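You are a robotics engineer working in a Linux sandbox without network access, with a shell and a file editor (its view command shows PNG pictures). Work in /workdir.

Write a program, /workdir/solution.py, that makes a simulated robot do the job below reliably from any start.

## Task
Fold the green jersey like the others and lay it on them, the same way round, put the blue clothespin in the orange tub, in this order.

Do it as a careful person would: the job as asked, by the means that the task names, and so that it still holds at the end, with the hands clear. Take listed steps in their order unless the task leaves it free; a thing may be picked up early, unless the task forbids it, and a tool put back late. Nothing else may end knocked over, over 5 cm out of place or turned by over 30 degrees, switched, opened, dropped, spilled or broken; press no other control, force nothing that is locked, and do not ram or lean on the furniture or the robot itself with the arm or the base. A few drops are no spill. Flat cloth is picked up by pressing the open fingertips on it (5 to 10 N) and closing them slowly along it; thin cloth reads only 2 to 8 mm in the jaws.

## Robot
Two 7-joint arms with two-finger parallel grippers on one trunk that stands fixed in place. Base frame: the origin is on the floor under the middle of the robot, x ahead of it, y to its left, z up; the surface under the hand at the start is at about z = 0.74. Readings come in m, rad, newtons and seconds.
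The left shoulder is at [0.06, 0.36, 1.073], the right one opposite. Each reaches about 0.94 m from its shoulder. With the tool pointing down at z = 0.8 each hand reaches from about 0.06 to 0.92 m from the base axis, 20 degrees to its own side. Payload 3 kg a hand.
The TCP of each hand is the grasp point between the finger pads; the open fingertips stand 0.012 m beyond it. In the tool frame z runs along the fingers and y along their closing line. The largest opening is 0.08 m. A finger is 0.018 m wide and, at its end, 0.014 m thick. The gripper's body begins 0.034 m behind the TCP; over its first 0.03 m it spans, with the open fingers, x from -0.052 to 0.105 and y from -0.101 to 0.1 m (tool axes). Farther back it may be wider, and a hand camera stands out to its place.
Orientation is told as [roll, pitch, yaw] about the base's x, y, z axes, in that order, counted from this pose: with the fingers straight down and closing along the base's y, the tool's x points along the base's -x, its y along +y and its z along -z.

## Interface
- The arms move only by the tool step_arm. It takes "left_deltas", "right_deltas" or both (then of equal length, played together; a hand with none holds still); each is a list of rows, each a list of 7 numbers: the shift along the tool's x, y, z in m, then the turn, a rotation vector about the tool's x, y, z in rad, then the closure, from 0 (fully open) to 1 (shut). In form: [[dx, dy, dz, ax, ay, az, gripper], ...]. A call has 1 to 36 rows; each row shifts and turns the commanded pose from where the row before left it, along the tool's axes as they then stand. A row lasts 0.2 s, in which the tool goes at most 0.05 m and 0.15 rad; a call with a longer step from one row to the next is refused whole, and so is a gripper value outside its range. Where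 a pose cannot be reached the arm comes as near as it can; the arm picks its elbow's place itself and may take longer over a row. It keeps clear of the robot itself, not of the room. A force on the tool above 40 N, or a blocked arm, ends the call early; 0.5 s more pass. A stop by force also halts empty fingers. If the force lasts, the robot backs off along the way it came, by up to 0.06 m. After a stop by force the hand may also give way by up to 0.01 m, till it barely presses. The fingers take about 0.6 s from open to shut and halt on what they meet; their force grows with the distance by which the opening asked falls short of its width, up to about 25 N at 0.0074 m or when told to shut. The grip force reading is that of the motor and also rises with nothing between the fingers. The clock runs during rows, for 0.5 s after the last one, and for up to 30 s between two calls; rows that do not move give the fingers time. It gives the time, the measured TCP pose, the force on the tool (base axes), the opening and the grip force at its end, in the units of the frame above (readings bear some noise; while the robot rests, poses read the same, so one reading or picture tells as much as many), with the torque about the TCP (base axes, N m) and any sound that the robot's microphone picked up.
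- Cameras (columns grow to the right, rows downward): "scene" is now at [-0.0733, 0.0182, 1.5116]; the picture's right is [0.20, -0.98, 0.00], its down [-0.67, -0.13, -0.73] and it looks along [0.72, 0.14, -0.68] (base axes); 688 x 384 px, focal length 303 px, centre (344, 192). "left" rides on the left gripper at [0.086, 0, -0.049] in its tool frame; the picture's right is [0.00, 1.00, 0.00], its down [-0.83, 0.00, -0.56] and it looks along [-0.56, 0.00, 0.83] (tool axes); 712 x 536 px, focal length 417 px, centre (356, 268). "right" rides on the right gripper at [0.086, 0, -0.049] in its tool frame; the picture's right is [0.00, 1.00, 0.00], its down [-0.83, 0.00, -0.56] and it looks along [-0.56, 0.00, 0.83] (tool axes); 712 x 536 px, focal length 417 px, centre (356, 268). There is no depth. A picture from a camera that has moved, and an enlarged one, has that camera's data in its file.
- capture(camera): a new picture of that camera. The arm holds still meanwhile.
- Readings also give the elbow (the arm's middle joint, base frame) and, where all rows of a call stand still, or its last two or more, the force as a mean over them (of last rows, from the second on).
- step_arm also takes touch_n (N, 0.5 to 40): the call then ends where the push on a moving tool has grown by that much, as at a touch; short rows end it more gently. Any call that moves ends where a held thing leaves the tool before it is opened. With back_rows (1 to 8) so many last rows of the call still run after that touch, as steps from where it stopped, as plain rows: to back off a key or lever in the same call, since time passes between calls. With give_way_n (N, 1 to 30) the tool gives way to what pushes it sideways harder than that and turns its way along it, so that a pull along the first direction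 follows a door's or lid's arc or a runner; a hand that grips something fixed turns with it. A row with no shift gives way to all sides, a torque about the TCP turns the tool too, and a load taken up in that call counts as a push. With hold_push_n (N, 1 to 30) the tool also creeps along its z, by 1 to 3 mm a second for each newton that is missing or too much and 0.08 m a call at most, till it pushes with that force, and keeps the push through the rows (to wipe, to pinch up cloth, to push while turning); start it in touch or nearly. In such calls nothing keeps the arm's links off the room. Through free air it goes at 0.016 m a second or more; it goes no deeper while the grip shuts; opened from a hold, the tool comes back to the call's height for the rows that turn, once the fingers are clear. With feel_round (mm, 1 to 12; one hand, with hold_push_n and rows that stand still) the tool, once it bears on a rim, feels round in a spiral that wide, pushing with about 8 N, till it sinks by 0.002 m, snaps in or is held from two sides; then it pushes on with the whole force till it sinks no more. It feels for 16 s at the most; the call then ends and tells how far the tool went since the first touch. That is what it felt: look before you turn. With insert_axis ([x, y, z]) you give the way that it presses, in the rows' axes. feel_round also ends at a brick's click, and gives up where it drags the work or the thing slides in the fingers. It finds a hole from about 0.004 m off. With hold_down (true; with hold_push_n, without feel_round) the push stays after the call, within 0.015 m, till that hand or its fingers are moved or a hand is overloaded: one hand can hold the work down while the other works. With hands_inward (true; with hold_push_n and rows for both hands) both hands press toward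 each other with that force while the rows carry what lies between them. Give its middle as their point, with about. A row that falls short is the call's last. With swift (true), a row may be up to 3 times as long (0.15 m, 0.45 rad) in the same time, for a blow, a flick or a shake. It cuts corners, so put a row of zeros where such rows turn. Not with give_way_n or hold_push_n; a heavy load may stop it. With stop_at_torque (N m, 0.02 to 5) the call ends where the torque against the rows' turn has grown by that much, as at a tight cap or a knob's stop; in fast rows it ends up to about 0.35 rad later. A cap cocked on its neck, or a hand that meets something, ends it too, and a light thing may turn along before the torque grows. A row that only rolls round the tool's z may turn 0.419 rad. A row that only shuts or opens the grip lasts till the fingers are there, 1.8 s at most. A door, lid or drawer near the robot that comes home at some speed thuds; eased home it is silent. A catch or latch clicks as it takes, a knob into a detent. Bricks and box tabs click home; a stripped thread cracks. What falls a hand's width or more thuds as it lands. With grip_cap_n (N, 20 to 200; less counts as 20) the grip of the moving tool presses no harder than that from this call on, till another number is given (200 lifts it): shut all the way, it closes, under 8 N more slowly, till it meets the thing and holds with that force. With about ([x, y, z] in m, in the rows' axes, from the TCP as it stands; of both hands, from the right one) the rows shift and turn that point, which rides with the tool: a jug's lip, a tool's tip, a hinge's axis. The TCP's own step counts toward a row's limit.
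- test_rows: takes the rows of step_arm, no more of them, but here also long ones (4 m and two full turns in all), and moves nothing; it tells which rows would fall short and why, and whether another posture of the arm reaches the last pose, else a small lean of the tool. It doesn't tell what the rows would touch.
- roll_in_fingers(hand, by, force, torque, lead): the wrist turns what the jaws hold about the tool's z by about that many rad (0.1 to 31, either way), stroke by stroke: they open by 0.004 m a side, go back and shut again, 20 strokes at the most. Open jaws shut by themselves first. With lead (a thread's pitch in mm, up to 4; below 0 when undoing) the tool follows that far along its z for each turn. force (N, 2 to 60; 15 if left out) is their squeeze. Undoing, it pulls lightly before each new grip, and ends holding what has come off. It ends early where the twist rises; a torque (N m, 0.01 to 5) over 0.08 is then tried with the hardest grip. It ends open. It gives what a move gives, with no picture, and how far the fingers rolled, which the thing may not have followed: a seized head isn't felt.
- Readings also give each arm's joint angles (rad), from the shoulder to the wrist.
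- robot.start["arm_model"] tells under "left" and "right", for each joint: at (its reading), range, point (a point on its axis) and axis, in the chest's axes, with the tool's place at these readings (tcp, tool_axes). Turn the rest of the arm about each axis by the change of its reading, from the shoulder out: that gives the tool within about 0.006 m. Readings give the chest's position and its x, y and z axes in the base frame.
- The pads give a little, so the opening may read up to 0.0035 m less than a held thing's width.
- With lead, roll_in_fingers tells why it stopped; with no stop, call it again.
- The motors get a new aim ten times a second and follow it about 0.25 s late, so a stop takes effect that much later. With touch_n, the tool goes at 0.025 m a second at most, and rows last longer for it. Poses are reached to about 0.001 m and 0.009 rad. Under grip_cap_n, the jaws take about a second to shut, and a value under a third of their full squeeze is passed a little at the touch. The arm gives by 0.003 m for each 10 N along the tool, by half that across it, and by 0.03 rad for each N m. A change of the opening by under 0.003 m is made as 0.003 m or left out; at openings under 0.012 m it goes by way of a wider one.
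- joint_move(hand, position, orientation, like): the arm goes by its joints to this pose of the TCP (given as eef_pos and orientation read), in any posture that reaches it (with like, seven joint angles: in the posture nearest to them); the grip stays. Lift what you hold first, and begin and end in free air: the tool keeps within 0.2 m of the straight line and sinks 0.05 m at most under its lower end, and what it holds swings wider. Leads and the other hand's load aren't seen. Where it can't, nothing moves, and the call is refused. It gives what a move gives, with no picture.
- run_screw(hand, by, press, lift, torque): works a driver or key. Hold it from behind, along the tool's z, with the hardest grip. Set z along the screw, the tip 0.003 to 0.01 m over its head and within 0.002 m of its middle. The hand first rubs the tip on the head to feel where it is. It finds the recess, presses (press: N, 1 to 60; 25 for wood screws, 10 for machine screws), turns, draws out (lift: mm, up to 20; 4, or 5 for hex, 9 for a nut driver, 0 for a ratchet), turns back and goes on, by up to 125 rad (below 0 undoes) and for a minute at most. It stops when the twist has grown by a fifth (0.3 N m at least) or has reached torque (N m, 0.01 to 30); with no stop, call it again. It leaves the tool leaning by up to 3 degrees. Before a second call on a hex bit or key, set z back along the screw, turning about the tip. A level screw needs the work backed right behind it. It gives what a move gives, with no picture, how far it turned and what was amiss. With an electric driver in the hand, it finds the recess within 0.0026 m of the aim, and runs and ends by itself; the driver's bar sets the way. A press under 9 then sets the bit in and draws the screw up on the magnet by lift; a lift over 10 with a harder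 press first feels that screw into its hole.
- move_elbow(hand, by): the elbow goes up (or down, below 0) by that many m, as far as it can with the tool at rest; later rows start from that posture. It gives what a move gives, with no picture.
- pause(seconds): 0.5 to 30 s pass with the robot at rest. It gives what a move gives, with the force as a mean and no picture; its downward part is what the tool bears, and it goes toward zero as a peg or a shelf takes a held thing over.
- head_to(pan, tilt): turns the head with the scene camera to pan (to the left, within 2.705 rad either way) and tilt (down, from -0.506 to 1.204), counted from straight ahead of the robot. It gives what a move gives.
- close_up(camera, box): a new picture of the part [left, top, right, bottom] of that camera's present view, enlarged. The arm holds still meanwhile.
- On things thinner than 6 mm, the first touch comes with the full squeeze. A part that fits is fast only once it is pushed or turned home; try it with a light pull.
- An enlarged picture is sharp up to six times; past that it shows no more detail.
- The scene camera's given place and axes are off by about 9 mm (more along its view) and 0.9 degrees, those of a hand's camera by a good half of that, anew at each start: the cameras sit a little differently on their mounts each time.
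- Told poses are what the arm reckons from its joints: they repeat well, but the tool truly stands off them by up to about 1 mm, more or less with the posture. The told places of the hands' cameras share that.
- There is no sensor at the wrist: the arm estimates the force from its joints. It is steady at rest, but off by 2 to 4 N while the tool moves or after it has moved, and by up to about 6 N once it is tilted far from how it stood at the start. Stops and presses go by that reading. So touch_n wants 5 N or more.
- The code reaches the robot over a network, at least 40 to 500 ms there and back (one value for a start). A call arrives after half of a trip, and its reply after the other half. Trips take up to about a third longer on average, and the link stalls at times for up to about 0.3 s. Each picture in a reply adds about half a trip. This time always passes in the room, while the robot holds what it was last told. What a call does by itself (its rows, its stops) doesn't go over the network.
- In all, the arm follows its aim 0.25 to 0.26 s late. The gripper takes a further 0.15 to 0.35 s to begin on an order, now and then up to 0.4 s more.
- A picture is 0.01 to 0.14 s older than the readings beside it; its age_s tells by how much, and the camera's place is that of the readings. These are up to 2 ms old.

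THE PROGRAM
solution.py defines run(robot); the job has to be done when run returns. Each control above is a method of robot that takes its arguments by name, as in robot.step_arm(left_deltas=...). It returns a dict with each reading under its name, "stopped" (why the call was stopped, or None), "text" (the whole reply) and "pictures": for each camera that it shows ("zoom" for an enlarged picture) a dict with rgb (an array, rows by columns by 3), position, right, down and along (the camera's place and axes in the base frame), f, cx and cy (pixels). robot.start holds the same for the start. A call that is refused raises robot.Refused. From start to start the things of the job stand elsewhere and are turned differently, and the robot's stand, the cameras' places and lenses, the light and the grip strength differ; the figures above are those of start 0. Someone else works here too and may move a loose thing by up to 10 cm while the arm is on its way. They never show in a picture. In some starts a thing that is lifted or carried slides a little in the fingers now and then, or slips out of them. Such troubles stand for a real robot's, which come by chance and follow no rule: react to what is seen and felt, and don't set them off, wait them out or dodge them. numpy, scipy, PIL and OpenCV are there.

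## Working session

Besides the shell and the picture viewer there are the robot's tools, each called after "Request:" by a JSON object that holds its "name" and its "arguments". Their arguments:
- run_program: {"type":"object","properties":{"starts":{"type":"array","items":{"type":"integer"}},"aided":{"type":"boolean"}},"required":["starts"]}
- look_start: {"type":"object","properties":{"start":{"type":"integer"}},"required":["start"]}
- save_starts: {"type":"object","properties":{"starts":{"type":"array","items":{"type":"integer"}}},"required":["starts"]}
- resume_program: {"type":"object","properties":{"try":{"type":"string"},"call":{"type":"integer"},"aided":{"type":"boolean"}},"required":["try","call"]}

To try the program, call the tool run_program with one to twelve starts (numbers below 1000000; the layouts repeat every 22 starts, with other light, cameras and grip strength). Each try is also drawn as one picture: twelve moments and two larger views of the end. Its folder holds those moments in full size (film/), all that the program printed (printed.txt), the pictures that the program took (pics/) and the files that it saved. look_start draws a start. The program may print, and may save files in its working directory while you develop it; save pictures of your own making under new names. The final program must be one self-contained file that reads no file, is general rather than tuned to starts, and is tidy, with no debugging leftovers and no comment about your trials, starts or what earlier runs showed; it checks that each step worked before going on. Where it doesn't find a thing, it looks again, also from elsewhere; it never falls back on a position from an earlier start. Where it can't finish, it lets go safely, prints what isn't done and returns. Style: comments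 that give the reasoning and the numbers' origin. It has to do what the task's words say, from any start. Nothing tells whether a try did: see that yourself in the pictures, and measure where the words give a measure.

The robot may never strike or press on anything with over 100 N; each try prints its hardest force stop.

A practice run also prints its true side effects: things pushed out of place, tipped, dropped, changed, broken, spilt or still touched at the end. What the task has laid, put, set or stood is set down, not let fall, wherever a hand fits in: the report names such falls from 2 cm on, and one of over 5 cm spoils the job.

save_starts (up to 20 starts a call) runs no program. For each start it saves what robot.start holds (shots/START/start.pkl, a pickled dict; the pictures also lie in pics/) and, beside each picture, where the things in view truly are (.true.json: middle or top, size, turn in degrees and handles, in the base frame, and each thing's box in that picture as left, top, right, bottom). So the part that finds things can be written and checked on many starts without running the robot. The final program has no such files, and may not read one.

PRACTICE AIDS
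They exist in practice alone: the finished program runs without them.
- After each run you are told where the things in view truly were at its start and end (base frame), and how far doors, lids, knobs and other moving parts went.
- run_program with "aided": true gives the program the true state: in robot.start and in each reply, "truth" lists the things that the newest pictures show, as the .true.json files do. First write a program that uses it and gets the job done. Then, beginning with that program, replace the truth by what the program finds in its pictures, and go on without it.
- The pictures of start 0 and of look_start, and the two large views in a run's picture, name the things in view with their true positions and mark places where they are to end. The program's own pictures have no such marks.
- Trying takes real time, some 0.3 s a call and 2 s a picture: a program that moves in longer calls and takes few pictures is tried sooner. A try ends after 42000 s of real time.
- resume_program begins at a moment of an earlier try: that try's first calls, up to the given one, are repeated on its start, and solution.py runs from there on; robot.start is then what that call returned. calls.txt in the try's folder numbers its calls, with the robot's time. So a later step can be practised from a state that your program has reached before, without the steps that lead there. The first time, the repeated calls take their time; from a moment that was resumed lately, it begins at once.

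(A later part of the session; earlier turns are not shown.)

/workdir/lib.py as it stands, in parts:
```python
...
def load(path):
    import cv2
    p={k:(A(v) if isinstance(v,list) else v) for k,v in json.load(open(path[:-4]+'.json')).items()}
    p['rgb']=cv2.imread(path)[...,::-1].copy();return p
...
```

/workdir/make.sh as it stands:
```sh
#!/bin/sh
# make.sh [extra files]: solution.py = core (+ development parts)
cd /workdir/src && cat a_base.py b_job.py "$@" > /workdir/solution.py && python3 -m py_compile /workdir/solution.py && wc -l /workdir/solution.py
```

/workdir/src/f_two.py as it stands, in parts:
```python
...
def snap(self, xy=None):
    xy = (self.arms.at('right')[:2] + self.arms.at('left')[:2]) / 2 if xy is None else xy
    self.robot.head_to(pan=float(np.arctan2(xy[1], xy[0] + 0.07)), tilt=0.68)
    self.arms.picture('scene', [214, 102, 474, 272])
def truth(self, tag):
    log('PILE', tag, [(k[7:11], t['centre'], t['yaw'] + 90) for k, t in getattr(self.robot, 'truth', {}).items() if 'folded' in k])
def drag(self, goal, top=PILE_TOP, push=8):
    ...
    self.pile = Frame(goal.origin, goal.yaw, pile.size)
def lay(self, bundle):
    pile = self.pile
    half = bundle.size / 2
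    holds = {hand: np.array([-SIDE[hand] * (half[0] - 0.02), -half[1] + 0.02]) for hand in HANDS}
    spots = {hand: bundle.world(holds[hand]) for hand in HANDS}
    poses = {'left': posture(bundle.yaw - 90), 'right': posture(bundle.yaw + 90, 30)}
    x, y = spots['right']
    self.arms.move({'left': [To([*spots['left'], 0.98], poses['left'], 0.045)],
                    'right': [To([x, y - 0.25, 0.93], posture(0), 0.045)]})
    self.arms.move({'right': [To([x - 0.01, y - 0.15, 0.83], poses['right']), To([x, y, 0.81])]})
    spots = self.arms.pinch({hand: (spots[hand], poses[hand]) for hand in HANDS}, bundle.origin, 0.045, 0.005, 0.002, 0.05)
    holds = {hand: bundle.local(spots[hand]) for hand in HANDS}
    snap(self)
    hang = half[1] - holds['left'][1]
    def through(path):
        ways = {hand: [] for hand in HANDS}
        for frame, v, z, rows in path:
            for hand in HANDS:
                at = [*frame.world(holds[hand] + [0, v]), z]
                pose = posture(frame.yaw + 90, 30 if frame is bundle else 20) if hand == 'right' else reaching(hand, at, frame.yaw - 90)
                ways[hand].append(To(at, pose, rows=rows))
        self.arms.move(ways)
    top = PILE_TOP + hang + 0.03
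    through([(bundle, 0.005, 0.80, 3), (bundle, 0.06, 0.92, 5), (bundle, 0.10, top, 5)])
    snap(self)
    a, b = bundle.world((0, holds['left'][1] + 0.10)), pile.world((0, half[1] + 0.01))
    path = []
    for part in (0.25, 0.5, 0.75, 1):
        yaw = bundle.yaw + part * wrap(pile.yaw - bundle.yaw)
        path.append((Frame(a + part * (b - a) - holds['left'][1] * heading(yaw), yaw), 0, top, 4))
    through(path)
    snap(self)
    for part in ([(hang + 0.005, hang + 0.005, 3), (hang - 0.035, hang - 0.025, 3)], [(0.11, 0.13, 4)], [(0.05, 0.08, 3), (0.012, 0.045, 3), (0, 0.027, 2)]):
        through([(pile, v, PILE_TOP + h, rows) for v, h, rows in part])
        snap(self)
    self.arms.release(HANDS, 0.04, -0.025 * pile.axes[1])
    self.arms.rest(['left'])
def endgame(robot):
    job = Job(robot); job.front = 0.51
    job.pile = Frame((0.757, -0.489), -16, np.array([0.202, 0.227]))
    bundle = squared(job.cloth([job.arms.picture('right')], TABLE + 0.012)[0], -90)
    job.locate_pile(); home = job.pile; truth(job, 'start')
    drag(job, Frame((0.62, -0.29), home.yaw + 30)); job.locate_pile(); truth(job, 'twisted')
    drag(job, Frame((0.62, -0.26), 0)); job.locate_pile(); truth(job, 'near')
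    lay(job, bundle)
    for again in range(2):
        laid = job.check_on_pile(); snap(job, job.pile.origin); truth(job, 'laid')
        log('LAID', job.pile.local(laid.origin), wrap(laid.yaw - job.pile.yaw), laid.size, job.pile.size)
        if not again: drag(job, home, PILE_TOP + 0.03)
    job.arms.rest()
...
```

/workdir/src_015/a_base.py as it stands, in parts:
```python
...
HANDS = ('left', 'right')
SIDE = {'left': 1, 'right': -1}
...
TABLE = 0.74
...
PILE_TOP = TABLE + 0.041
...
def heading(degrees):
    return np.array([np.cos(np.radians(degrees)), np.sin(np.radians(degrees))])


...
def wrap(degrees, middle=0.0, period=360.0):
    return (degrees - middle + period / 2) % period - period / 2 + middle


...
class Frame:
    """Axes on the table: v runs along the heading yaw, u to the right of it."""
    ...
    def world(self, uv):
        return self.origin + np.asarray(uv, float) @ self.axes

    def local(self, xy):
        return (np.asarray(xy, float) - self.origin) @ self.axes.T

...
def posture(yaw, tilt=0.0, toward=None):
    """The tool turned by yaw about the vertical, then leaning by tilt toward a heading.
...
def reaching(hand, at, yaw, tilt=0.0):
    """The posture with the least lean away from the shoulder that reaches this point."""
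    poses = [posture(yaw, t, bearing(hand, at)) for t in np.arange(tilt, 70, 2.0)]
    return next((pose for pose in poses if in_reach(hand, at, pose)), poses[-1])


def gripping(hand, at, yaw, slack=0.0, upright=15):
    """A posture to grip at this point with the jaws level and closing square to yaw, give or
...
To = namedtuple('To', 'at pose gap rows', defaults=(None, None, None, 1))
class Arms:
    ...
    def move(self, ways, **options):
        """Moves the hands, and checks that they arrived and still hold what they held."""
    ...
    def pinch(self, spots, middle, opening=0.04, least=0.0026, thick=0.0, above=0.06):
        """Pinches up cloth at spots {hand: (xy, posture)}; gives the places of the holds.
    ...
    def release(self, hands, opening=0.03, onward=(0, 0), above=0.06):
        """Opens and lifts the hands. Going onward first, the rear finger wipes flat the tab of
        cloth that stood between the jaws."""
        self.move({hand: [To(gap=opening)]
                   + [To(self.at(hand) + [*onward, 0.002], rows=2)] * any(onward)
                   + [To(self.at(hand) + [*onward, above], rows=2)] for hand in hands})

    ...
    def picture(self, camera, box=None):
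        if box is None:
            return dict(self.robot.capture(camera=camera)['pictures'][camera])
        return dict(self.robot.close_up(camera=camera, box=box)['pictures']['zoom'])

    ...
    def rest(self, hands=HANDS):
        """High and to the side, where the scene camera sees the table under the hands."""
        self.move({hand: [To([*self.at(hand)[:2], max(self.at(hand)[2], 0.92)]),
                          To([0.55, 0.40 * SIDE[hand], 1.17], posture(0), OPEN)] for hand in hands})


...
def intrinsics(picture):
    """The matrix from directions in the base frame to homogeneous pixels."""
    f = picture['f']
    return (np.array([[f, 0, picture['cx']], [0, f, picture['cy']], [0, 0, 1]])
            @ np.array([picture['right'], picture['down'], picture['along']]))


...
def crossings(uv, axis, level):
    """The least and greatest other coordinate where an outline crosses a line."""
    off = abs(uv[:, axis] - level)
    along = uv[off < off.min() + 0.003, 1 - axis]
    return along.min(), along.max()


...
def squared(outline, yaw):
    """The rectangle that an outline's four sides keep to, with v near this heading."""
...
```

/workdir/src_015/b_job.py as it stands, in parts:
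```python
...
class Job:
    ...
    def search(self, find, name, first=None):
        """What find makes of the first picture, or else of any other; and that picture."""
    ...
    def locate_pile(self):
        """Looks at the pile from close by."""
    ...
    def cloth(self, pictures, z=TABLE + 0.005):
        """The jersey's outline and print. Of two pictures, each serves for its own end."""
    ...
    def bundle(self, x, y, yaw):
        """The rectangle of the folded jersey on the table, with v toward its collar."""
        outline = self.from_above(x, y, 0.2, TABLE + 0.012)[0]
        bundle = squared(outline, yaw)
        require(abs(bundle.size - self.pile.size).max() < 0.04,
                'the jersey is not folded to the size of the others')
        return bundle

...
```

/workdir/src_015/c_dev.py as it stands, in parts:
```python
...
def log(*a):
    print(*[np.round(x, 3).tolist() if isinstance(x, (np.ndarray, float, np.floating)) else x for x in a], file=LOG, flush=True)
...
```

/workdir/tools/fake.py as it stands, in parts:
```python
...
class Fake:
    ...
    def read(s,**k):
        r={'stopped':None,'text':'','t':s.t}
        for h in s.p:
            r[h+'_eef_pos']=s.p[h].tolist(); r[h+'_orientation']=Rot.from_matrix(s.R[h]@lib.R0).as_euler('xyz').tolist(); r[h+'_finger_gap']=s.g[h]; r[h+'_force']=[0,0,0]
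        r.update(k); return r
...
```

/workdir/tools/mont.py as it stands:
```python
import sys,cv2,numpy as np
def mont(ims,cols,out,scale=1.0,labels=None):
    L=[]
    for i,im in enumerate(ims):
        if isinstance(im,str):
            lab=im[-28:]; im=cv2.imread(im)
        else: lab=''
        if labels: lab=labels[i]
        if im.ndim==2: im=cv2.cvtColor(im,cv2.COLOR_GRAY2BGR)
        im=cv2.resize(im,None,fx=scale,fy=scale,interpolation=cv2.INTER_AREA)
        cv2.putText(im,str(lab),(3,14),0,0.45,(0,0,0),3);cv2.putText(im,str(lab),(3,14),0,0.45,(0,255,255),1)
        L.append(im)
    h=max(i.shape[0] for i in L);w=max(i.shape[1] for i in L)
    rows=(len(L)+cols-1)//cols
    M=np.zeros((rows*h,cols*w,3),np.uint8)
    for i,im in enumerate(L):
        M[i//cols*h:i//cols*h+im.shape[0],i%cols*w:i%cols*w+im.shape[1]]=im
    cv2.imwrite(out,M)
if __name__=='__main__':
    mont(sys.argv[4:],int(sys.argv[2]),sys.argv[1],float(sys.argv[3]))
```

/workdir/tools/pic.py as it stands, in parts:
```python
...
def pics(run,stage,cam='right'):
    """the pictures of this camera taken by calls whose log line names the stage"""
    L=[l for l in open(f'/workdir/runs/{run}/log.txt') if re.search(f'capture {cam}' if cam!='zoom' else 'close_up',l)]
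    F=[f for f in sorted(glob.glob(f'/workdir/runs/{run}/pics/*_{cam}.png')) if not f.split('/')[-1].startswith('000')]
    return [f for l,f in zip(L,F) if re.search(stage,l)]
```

View /tmp/m.png

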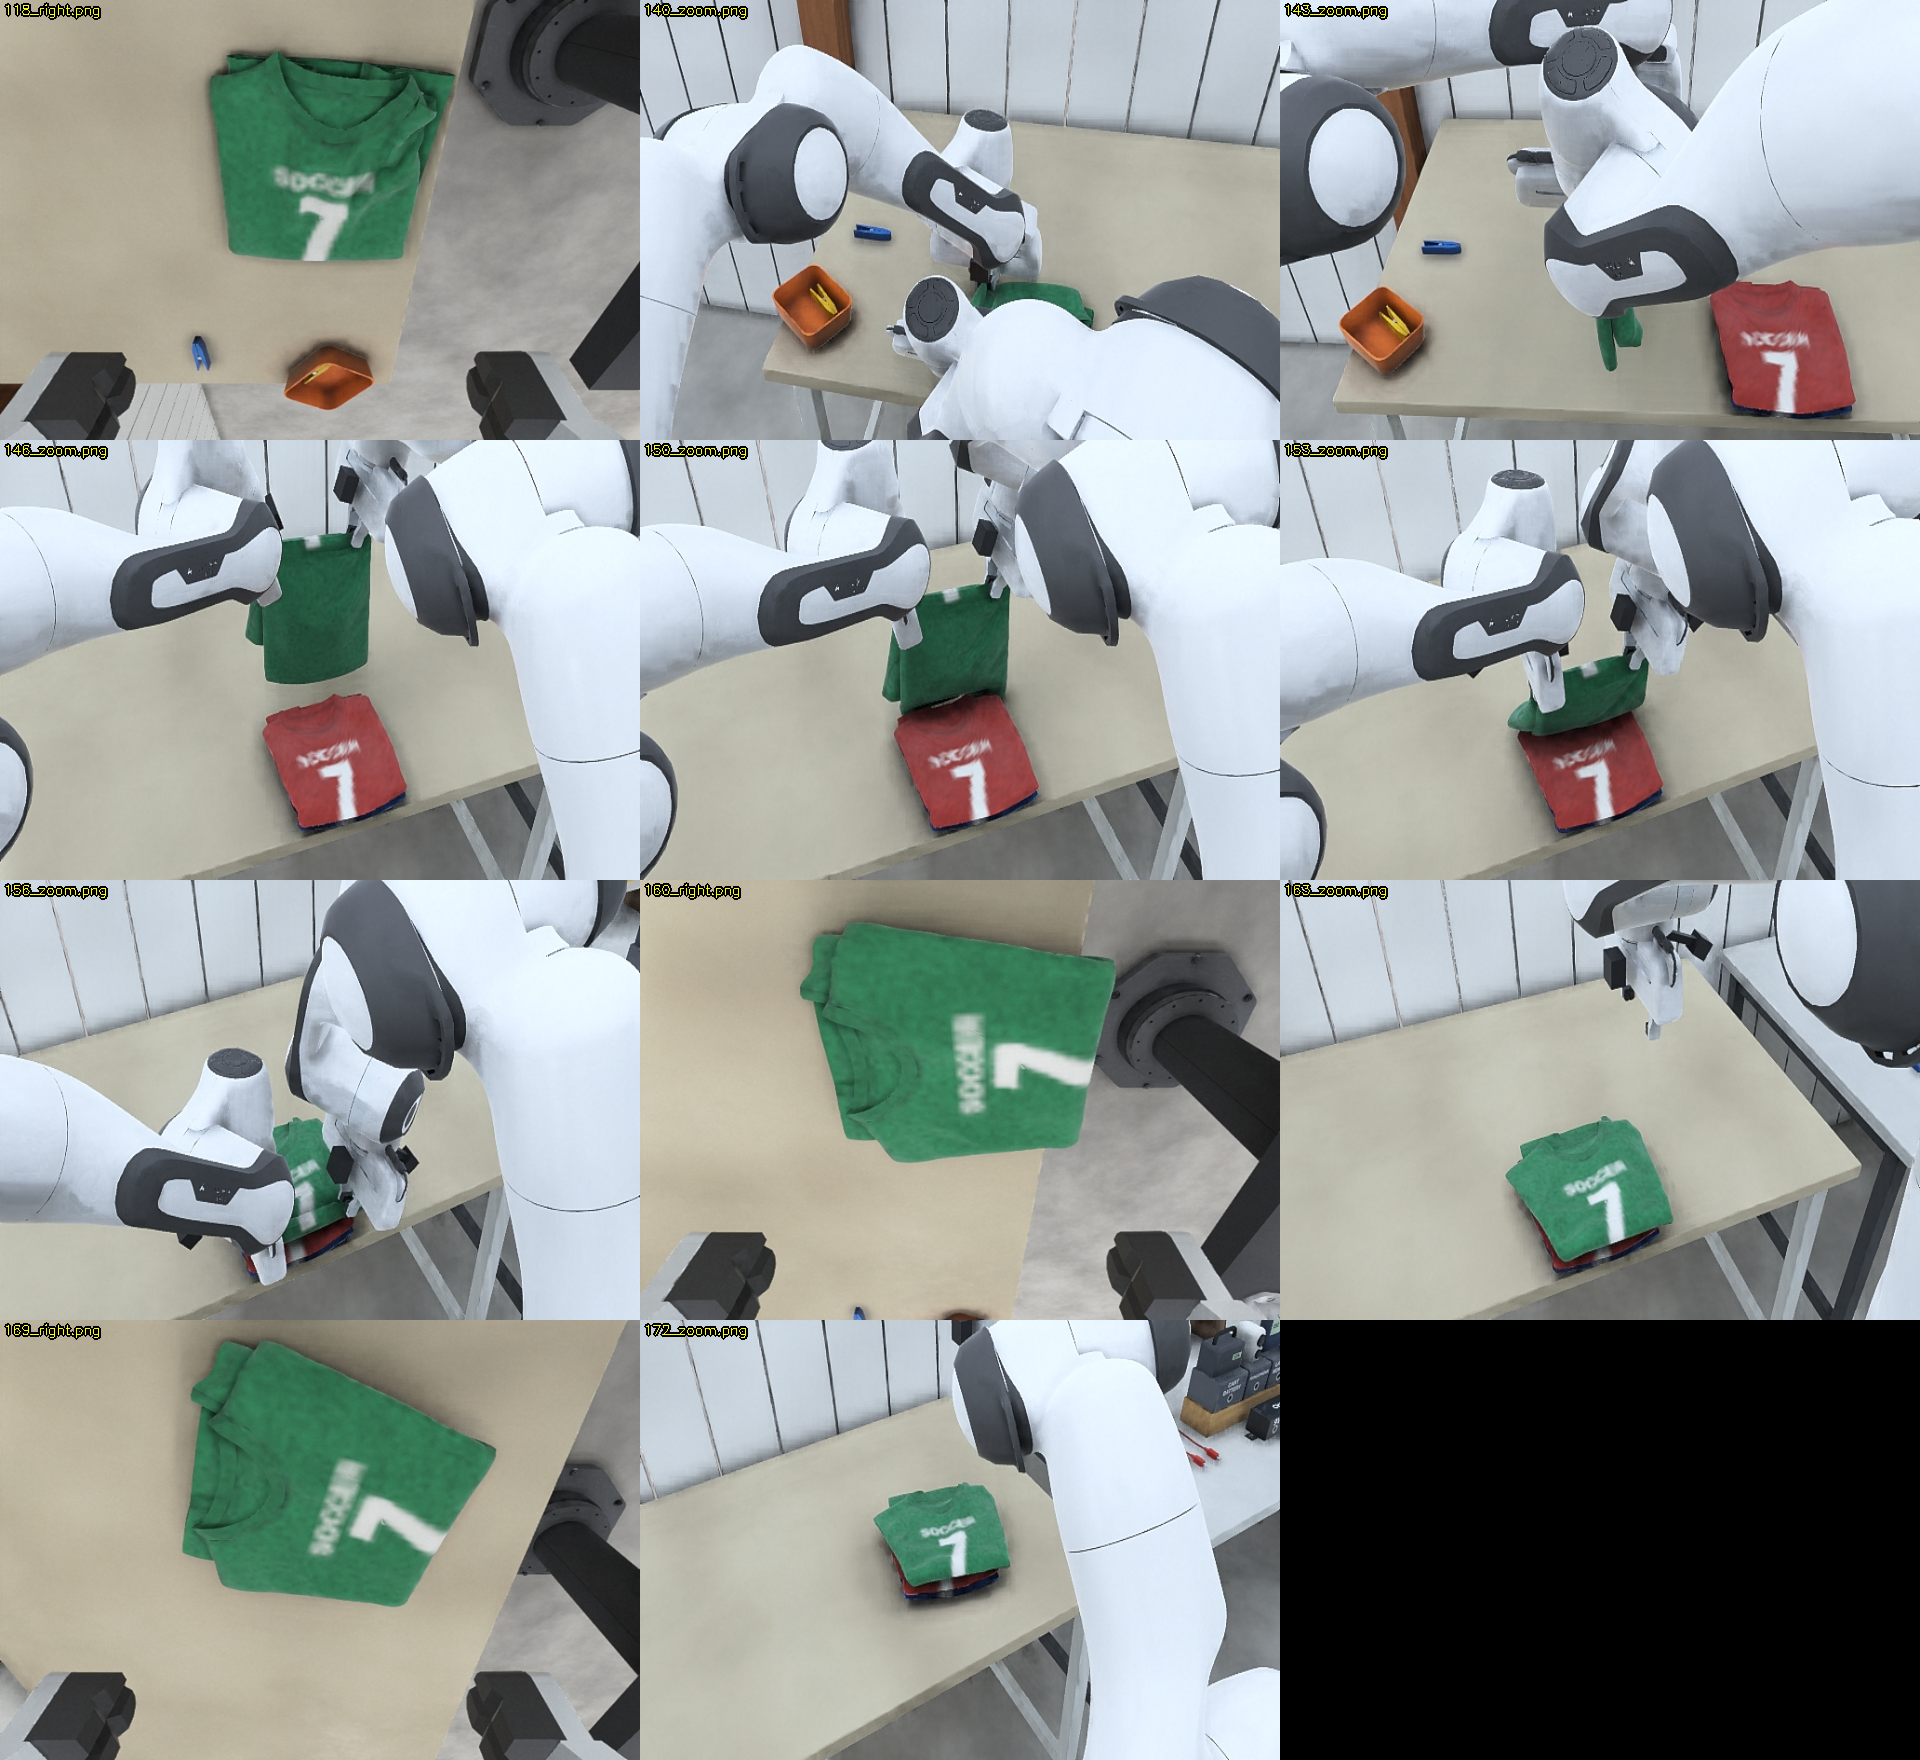

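```bash
cd /workdir; python3 - <<'E'
s=open('src/f_two.py').read()
a=s.index('def lay(self'); b=s.index('def endgame')
s=s[:a]+'''def lay(self, bundle):
    pile = self.pile
    half = bundle.size / 2
    holds = {hand: np.array([-SIDE[hand] * (half[0] - 0.024), half[1] - 0.04]) for hand in HANDS}
    spots = {hand: bundle.world(holds[hand]) for hand in HANDS}
    poses = {'left': gripping('left', [*spots['left'], 0.755], bundle.yaw, 30), 'right': posture(bundle.yaw + 90, 30)}
    poses['left'] = reaching('left', [*spots['left'], 0.755], bundle.yaw - 90)
    x, y = spots['right']
    self.arms.move({'left': [To([*spots['left'], 0.98], poses['left'], 0.045)],
                    'right': [To([x, y - 0.25, 0.93], posture(0), 0.045)]})
    self.arms.move({'right': [To([x - 0.01, y - 0.1, 0.87], poses['right']), To([x, y, 0.82])]})
    spots = self.arms.pinch({hand: (spots[hand], poses[hand]) for hand in HANDS}, bundle.origin, 0.045, 0.005, 0.002, 0.05)
    holds = {hand: bundle.local(spots[hand]) for hand in HANDS}
    hang = half[1] + holds['left'][1]
    def through(path):
        ways = {hand: [] for hand in HANDS}
        for frame, v, z, rows in path:
            for hand in HANDS:
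                at = [*frame.world(holds[hand] - [0, v]), z]
                pose = posture(frame.yaw + 90, 30 if frame is bundle else 15) if hand == 'right' else reaching(hand, at, frame.yaw - 90)
                ways[hand].append(To(at, pose, rows=rows))
        self.arms.move(ways)
    top = PILE_TOP + hang + 0.02
    a, b = bundle.world((0, holds['left'][1] - 0.10)), pile.world((0, -half[1]))
    path = [(bundle, 0.005, 0.80, 3), (bundle, 0.06, 0.91, 4), (bundle, 0.10, top, 4)]
    for part in (0.25, 0.5, 0.75, 1):
        yaw = bundle.yaw + part * wrap(pile.yaw - bundle.yaw)
        path.append((Frame(a + part * (b - a) - holds['left'][1] * heading(yaw), yaw), 0, top, 4))
    through(path)
    snap(self)
    for part in ([(hang, hang, 2), (hang - 0.035, hang - 0.03, 3), (0.10, 0.12, 4)], [(0.045, 0.075, 3), (0.012, 0.045, 3), (0, 0.03, 2)]):
        through([(pile, v, PILE_TOP + h, rows) for v, h, rows in part])
    snap(self)
    self.arms.release(HANDS, 0.04, 0.035 * pile.axes[1])
    self.arms.rest(['left'])
'''+s[b:]
s=s.replace("""    drag(job, Frame((0.62, -0.29), home.yaw + 30)); job.locate_pile(); truth(job, 'twisted')
    drag(job, Frame((0.62, -0.26), 0)); job""","""    drag(job, Frame((0.62, -0.29), 10)); job""").replace("if not again: drag(job, home, PILE_TOP + 0.03)","break")
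open('src/f_two.py','w').write(s)
E
./make.sh c_dev.py f_two.py
```

```text
1344 /workdir/solution.py
```

Request:
{"name": "resume_program", "arguments": {"try": "015_start104", "call": 92, "aided": true}}

```text
start 104: the program ran to its end; ended at 296 s after 26 calls; force stops 0; side effects: soccer pile was pushed out of place; pin tub was pushed out of place; picture: runs/017_start104/film.png
truly, at the start (base frame, m): green soccer jersey middle [0.737, -0.136, 0.766], its own corners (two of the hem, then the upper outer ends) [[0.693, -0.176, 0.746], [0.702, -0.124, 0.742], [0.757, -0.164, 0.741], [0.686, 0.001, 0.747]], the middle of its top edge [0.761, -0.086, 0.742], 20% lying open; blue clothespin middle [0.808, 0.142, 0.748], turned -93.0 degrees; pin tub top [0.624, 0.17, 0.744], turned -124.0 degrees; orange tub middle [0.624, 0.17, 0.76], turned -124.0 degrees; yellow clothespin middle [0.643, 0.157, 0.752], turned -128.0 degrees
truly, at the end (base frame, m): green soccer jersey middle [0.578, -0.312, 0.734], its own corners (two of the hem, then the upper outer ends) [[0.523, -0.227, 0.53], [0.524, -0.375, 0.544], [0.659, -0.336, 0.782], [0.634, -0.318, 0.795]], the middle of its top edge [0.739, -0.309, 0.783], 31% lying open; blue clothespin middle [0.813, 0.368, 0.748], turned -91.0 degrees; pin tub top [0.618, 0.418, 0.744], turned -124.0 degrees; orange tub middle [0.618, 0.418, 0.76], turned -124.0 degrees; yellow clothespin middle [0.638, 0.405, 0.752], turned -129.0 degrees; folded red soccer jersey middle [0.651, -0.29, 0.771], turned -84.0 degrees; folded blue soccer jersey middle [0.649, -0.293, 0.75], turned -85.0 degrees
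```

```bash
cd /workdir; sed 's/q\[[^]]*\]//g' runs/017_start104/log.txt | cut -c1-220 | tail -32; python3 - <<'E'
import sys; sys.path.insert(0,'tools')
from mont import mont
import glob,cv2
fs=sorted(glob.glob('runs/017_start104/pics/*.png'))[-4:]
ims=[cv2.resize(cv2.imread(f),(640,440)) for f in fs]
mont(ims,2,'/tmp/m.png',1.0,[f.split('/')[-1] for f in fs])
E
```

```text
PILE start [('red ', [0.75, -0.483, 0.771], -16.0), ('blue', [0.757, -0.495, 0.75], -19.0)]
#4 endgame/drag   real 5 t 239.5 | r n15 [0.7585, -0.4891, 0.8012] F[0.0, -1.4, -1.6] gap 0.08 
#5 endgame/drag   real 3 t 241.3 | r n6 [0.7574, -0.4897, 0.7928] F[0.1, -0.1, 1.4] gap 0.08  !! stopped in row 6 (right hand): the force on the tool changed by as much as was asked; the commanded pose now lies on the ro
#6 endgame/drag   real 15 t 245.7 | r n19 [0.6212, -0.2903, 0.7889] F[3.3, -3.5, 7.1] gap 0.0795 
#7 drag/release   real 4 t 247.0 | r n3 [0.6194, -0.2896, 0.8452] F[-0.8, 0.5, -2.1] gap 0.08 
#8 locate_pile/look   real 4 t 249.7 | r n10 [0.6203, -0.3836, 1.0506] F[1.0, 0.4, -0.1] gap 0.08 
#9 locate_pile/look capture right real 2 t None
   squared F(0.628,-0.299 8.3 0.207x0.233)
   find_pile F(0.628,-0.299 8.3 0.207x0.233)
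PILE near [('red ', [0.621, -0.293, 0.771], 9.0), ('blue', [0.636, -0.294, 0.75], 6.0)]
#10 endgame/lay   real 9 t 256.0 | l n23 [0.7114, -0.0545, 0.9812] F[-1.0, -1.9, -1.4] gap 0.0449  | r n23 [0.5549, -0.2964, 0.9306] F[0.2, 0.8, -0.2] gap 0.0449 
#11 endgame/lay   real 3 t 258.1 | r n7 [0.5556, -0.0455, 0.8204] F[1.8, 0.2, -2.0] gap 0.0449 
#12 lay/pinch   real 173 t 267.3 | l n11 [0.7132, -0.056, 0.7593] F[0.3, 0.7, 10.1] gap 0.0064  | r n11 [0.555, -0.0429, 0.7627] F[1.0, 0.7, 15.1] gap 0.007 
#13 lay/through   real 121 t 273.5 | l n27 [0.4969, -0.2384, 1.002] F[0.1, -1.9, -0.9] gap 0.0035  | r n27 [0.5195, -0.3927, 1.0041] F[-0.2, -2.1, -1.3] gap 0.0058 
#14 lay/snap head_to  real 23 t 275.0
#15 lay/snap close_up scene real 4 t None
#16 lay/through   real 43 t 278.5 | l n9 [0.5962, -0.2241, 0.9005] F[-1.0, -1.3, -0.8] gap 0.0035  | r n9 [0.6187, -0.377, 0.9032] F[0.2, 0.6, -0.2] gap 0.0058 
#17 lay/through   real 49 t 281.6 | l n8 [0.6965, -0.2093, 0.8107] F[-1.8, -2.1, -0.2] gap 0.0035  | r n8 [0.7176, -0.3626, 0.8134] F[-0.4, -1.4, 1.0] gap 0.0058 
#18 lay/snap head_to  real 20 t 282.8
#19 lay/snap close_up scene real 4 t None
#20 lay/release   real 29 t 285.6 | l n5 [0.7306, -0.2041, 0.8706] F[-2.0, -2.0, 0.1] gap 0.0394  | r n5 [0.7514, -0.3544, 0.876] F[0.2, 1.0, -0.9] gap 0.04 
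#21 lay/rest   real 6 t 289.8 | l n17 [0.5494, 0.4, 1.1688] F[0.4, -2.1, -1.4] gap 0.0774 
#22 check_on_pile/look   real 3 t 291.6 | r n5 [0.6275, -0.3901, 1.0518] F[1.4, 0.7, -0.3] gap 0.08 
#23 check_on_pile/look capture right real 2 t None
   J {'own_corners': [[0.523, -0.227, 0.53], [0.524, -0.375, 0.544], [0.659, -0.336, 0.782], [0.634, -0.318, 0.795]], 'neck': [0.739, -0.309, 0.783], 'top_z': 0.813, 'lies_open': 0.31}
   squared F(0.641,-0.308 8.1 0.210x0.232)
#24 endgame/snap head_to  real 2 t 293.1
#25 endgame/snap close_up scene real 1 t None
PILE laid [('red ', [0.651, -0.29, 0.771], 6.0), ('blue', [0.649, -0.293, 0.75], 5.0)]
LAID [0.01, 0.012] -0.21 [0.21, 0.232] [0.207, 0.233]
#26 endgame/rest   real 4 t 296.4 | l n12 [0.5512, 0.3999, 1.1691] F[-0.4, -1.2, -1.9] gap 0.0774  | r n12 [0.5495, -0.3996, 1.1703] F[0.6, 0.1, -1.7] gap 0.08 
end {'green soccer jersey': ([0.578, -0.312, 0.734], None), 'blue clothespin': ([0.813, 0.368, 0.748], -91.0), 'orange tub': ([0.618, 0.418, 0.76], -124.0), 'yellow clothespin': ([0.638, 0.405, 0.752], -129.0), 'folded r
```

View /tmp/m.png

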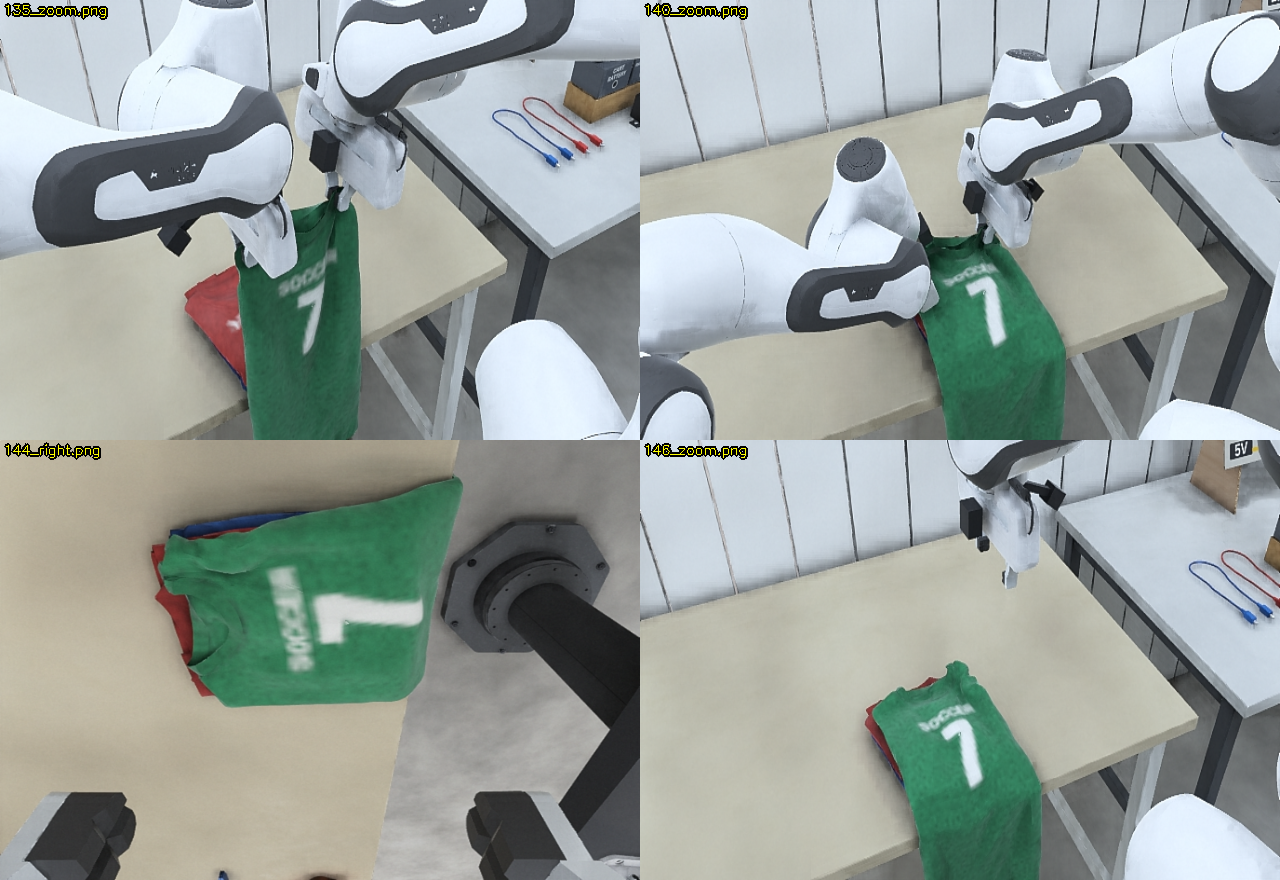

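```bash
cd /workdir; python3 - <<'E'
s=open('src/f_two.py').read()
s=s.replace("""    holds = {hand: np.array([-SIDE[hand] * (half[0] - 0.024), half[1] - 0.04]) for hand in HANDS}
""","""    uv = bundle.local(self.outline)
    holds = {}
    for hand in HANDS:
        u = -SIDE[hand] * (half[0] - 0.024)
        holds[hand] = np.array([u, crossings(uv, 0, u)[1] - 0.028])
    log('holds', holds)
""").replace("poses['left'], 0.045)","poses['left'], 0.064)").replace("posture(0), 0.045)","posture(0), 0.064)").replace("bundle.origin, 0.045, 0.005","bundle.origin, 0.064, 0.005")
s=s.replace("""    bundle = squared(job.cloth([job.arms.picture('right')], TABLE + 0.012)[0], -90)""","""    job.outline = job.cloth([job.arms.picture('right')], TABLE + 0.008)[0]; bundle = squared(job.outline, -90)""")
s=s.replace("""    path = [(bundle, 0.005, 0.80, 3), (bundle, 0.06, 0.91, 4), (bundle, 0.10, top, 4)]""","""    through([(bundle, 0.005, 0.80, 3), (bundle, 0.03, 0.86, 3)])
    path = [(bundle, 0.06, 0.91, 2), (bundle, 0.10, top, 4)]""")
s=s.replace("self.arms.release(HANDS, 0.04, 0.035 * pile.axes[1])","self.arms.release(HANDS, 0.04, 0.05 * pile.axes[1])")
open('src/f_two.py','w').write(s)
E
./make.sh c_dev.py f_two.py
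```

```text
1350 /workdir/solution.py
```

Request:
{"name": "resume_program", "arguments": {"try": "015_start104", "call": 92, "aided": true}}

```text
start 104: the program crashed; ended at 288 s after 21 calls; force stops 0; side effects: soccer pile was pushed out of place; pin tub was pushed out of place; soccer shirt is still touched; picture: runs/018_start104/film.png
truly, at the start (base frame, m): green soccer jersey middle [0.737, -0.136, 0.766], its own corners (two of the hem, then the upper outer ends) [[0.693, -0.176, 0.746], [0.702, -0.124, 0.742], [0.757, -0.164, 0.741], [0.686, 0.001, 0.747]], the middle of its top edge [0.761, -0.086, 0.742], 20% lying open; blue clothespin middle [0.808, 0.142, 0.748], turned -93.0 degrees; pin tub top [0.624, 0.17, 0.744], turned -124.0 degrees; orange tub middle [0.624, 0.17, 0.76], turned -124.0 degrees; yellow clothespin middle [0.643, 0.157, 0.752], turned -128.0 degrees
truly, at the end (base frame, m): green soccer jersey middle [0.645, -0.304, 0.794], its own corners (two of the hem, then the upper outer ends) [[0.749, -0.274, 0.789], [0.76, -0.326, 0.78], [0.678, -0.348, 0.791], [0.677, -0.336, 0.801]], the middle of its top edge [0.752, -0.297, 0.775], 26% lying open; blue clothespin middle [0.813, 0.368, 0.748], turned -91.0 degrees; pin tub top [0.618, 0.418, 0.744], turned -124.0 degrees; folded red soccer jersey middle [0.615, -0.291, 0.771], turned -80.0 degrees; folded blue soccer jersey middle [0.629, -0.29, 0.75], turned -83.0 degrees
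Traceback (most recent call last):
  File "solution.py", line 1275, in run
    try: _run(spy)
         ~~~~^^^^^
  File "solution.py", line 1344, in endgame
    lay(job, bundle)
    ~~~^^^^^^^^^^^^^
  File "solution.py", line 1336, in lay
    self.arms.release(HANDS, 0.04, 0.05 * pile.axes[1])
    ~~~~~~~~~~~~~~~~~^^^^^^^^^^^^^^^^^^^^^^^^^^^^^^^^^^
  File "solution.py", line 298, in release
    self.move({hand: [To(gap=opening)]
    ~~~~~~~~~^^^^^^^^^^^^^^^^^^^^^^^^^
  File "solution.py", line 268, in move
    require(stopped or distance(self.at(hand), goal[:3]) < 0.03,
    ~~~~~~~^^^^^^^^^^^^^^^^^^^^^^^^^^^^^^^^^^^^^^^^^^^^^^^^^^^^^
  File "solution.py", line 47, in require
    raise Setback(complaint)
<run_path>.Setback: the left hand fell short of its aim
```

```bash
cd /workdir; sed 's/q\[[^]]*\]//g' runs/018_start104/log.txt | cut -c1-220 | grep "holds\|lay/\|LAID\|PILE\| J "; python3 - <<'E'
import sys; sys.path.insert(0,'tools')
from mont import mont
import glob,cv2
fs=sorted(glob.glob('runs/018_start104/pics/*.png'))[-4:]
ims=[cv2.resize(cv2.imread(f),(640,440)) for f in fs]
mont(ims,2,'/tmp/m.png',1.0,[f.split('/')[-1] for f in fs])
E
```

```text
   J {'own_corners': [[0.638, -0.076, 0.756], [0.59, -0.08, 0.757], [0.583, 0.002, 0.749], [0.593, 0.0, 0.761]], 'neck': [0.613, -0.07, 0.757], 'top_z': 0.777, 'lies_open': 0.26}
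PILE start [('red ', [0.75, -0.483, 0.771], -16.0), ('blue', [0.757, -0.495, 0.75], -19.0)]
PILE near [('red ', [0.615, -0.291, 0.771], 10.0), ('blue', [0.629, -0.29, 0.75], 7.0)]
holds {'left': array([-0.0796897 ,  0.09307387]), 'right': array([0.0796897 , 0.09028375])}
#12 lay/pinch   real 165 t 266.6 | l n11 [0.7141, -0.0671, 0.7594] F[0.5, -1.7, 10.0] gap 0.0064  | r n11 [0.5533, -0.0523, 0.7622] F[2.3, 0.6, 12.9] gap 0.0087 
#13 lay/through   real 43 t 268.6 | l n6 [0.7144, -0.0362, 0.8596] F[-0.4, -1.4, 0.0] gap 0.0046  | r n6 [0.5546, -0.0237, 0.8603] F[0.0, -0.6, -1.2] gap 0.0081 
#14 lay/through   real 99 t 273.7 | l n22 [0.4897, -0.2379, 1.0179] F[-0.1, -2.3, -1.5] gap 0.0043  | r n22 [0.509, -0.3959, 1.0162] F[0.0, 1.4, -2.6] gap 0.0075 
#15 lay/snap head_to  real 26 t 275.2
#16 lay/snap close_up scene real 5 t None
#17 lay/through   real 47 t 277.9 | l n9 [0.6016, -0.2197, 0.9028] F[-2.1, -1.9, -0.2] gap 0.0043  | r n9 [0.6252, -0.3772, 0.9016] F[0.8, 0.6, -0.1] gap 0.0075 
#18 lay/through   real 55 t 280.1 | l n8 [0.7007, -0.2028, 0.8093] F[-2.8, -1.1, 0.4] gap 0.0043  | r n8 [0.7229, -0.3611, 0.8112] F[-0.4, -0.9, 2.9] gap 0.0078 
#19 lay/snap head_to  real 26 t 281.4
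#20 lay/snap close_up scene real 5 t None
#21 lay/release   real 107 t 287.8 | l n5 [0.7349, -0.1966, 0.8109] F[-1.4, -1.4, 0.4] gap 0.0403  | r n5 [0.7725, -0.3534, 0.8129] F[-0.1, 1.3, -0.8] gap 0.0397  !! None ['left hand out of reach, approached as far as th
```

View /tmp/m.png

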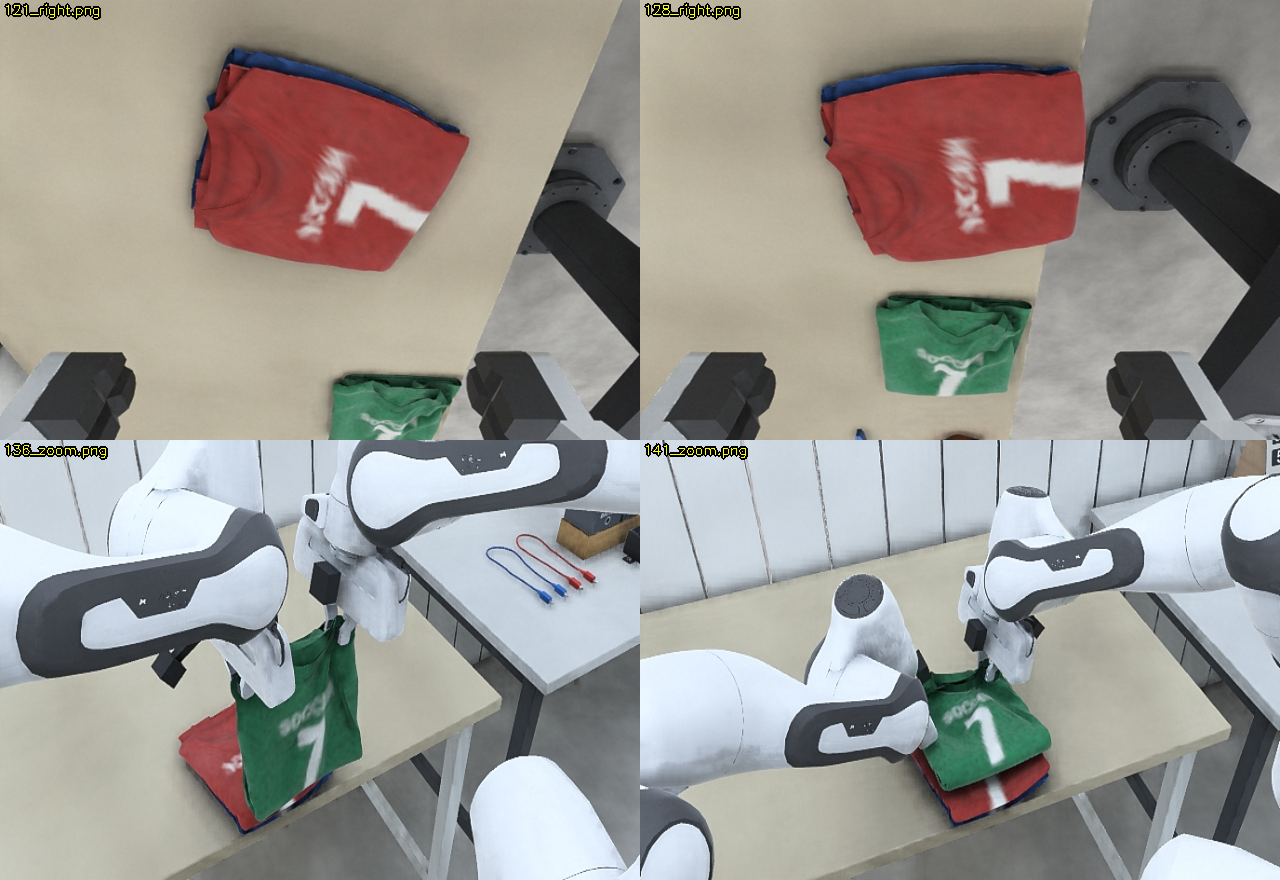

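```bash
cd /workdir; ls runs/018_start104/film; python3 - <<'E'
import cv2
im=cv2.imread('runs/018_start104/film.png'); print(im.shape)
h=im.shape[0]
cv2.imwrite('/tmp/m.png',im[int(h*0.55):])
E
```

```text
00_230s.png
01_230s.png
02_246s.png
03_246s.png
04_246s.png
05_267s.png
06_267s.png
07_281s.png
08_281s.png
09_281s.png
10_288s.png
11_288s.png
(1000, 1280, 3)
```

View /tmp/m.png

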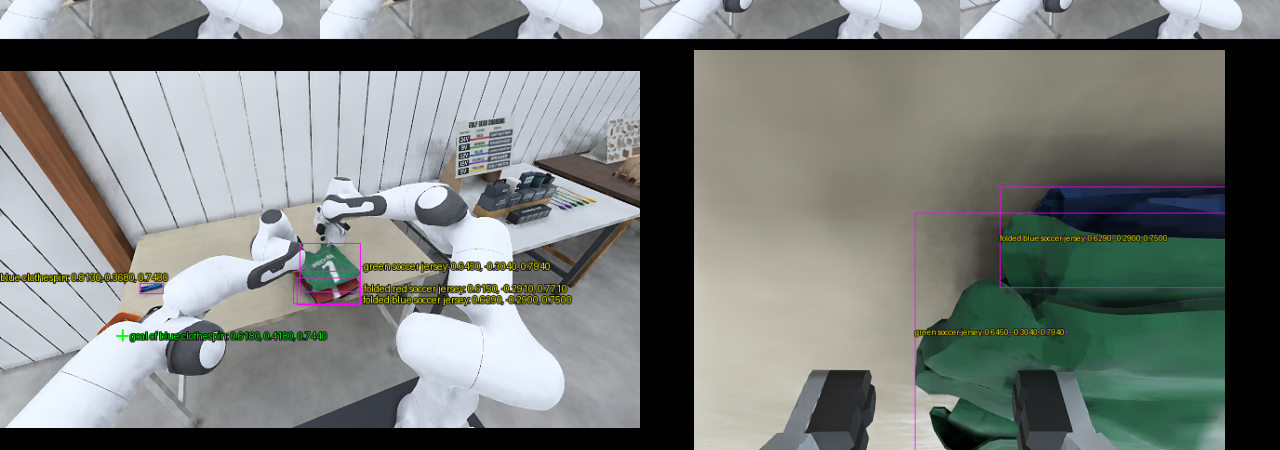

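```bash
cd /workdir; cat tools/pic.py; cat > /tmp/a.py <<'E'
import sys; sys.path.insert(0,'tools'); sys.path.insert(0,'.')
from mont import mont
from pic import pics
import lib, cv2, numpy as np, re
exec(open('src/a_base.py').read())
ims=[];labs=[]
def top(p,z,x0,y0,w=0.34,h=0.32,c=0.001):
    corner=np.r_[x0+h/2,y0+w/2,z]-p['position']
    M=intrinsics(p)@np.c_[[0,-c,0],[-c,0,0],corner]
    return cv2.warpPerspective(np.ascontiguousarray(p['rgb']),M,(int(w/c),int(h/c)),flags=cv2.INTER_LINEAR|cv2.WARP_INVERSE_MAP)[...,::-1].copy()
for s in (96,90,293,104,89,99,105,93):
    d=f'015_start{s}'
    L=open(f'runs/{d}/log.txt').read()
    m=re.search(r'strip \(F\(([-\d.]+),([-\d.]+) ([-\d.]+)\)',L); S=Frame((float(m[1]),float(m[2])),float(m[3]))
    hem=float(re.search(r'hem_under_hands ([-\d.]+)',L)[1])
    f1=pics(d,'hem_under',cam='right'); f2=pics(d,'_fold/look',cam='right')
    x0,y0=S.world((0,hem+0.1))
    for f,z in ((f1[0],0.746),(f2[0],0.755)):
        f=f[1] if isinstance(f,tuple) else f
        im=top(lib.load(f),z,x0,y0)
        P=S.world([[-.1,hem],[.1,hem],[.1,hem+.24],[-.1,hem+.24]])
        cv2.polylines(im,[np.int32(np.c_[(y0+0.17-P[:,1])/0.001,(x0+0.16-P[:,0])/0.001])],True,(0,0,255),1)
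        ims.append(im); labs.append(s)
mont(ims,4,'/tmp/m.png',1.2,labs)
E
python3 /tmp/a.py
```

```text
import re,glob,cv2
def pics(run,stage,cam='right'):
    """the pictures of this camera taken by calls whose log line names the stage"""
    L=[l for l in open(f'/workdir/runs/{run}/log.txt') if re.search(f'capture {cam}' if cam!='zoom' else 'close_up',l)]
    F=[f for f in sorted(glob.glob(f'/workdir/runs/{run}/pics/*_{cam}.png')) if not f.split('/')[-1].startswith('000')]
    return [f for l,f in zip(L,F) if re.search(stage,l)]
```

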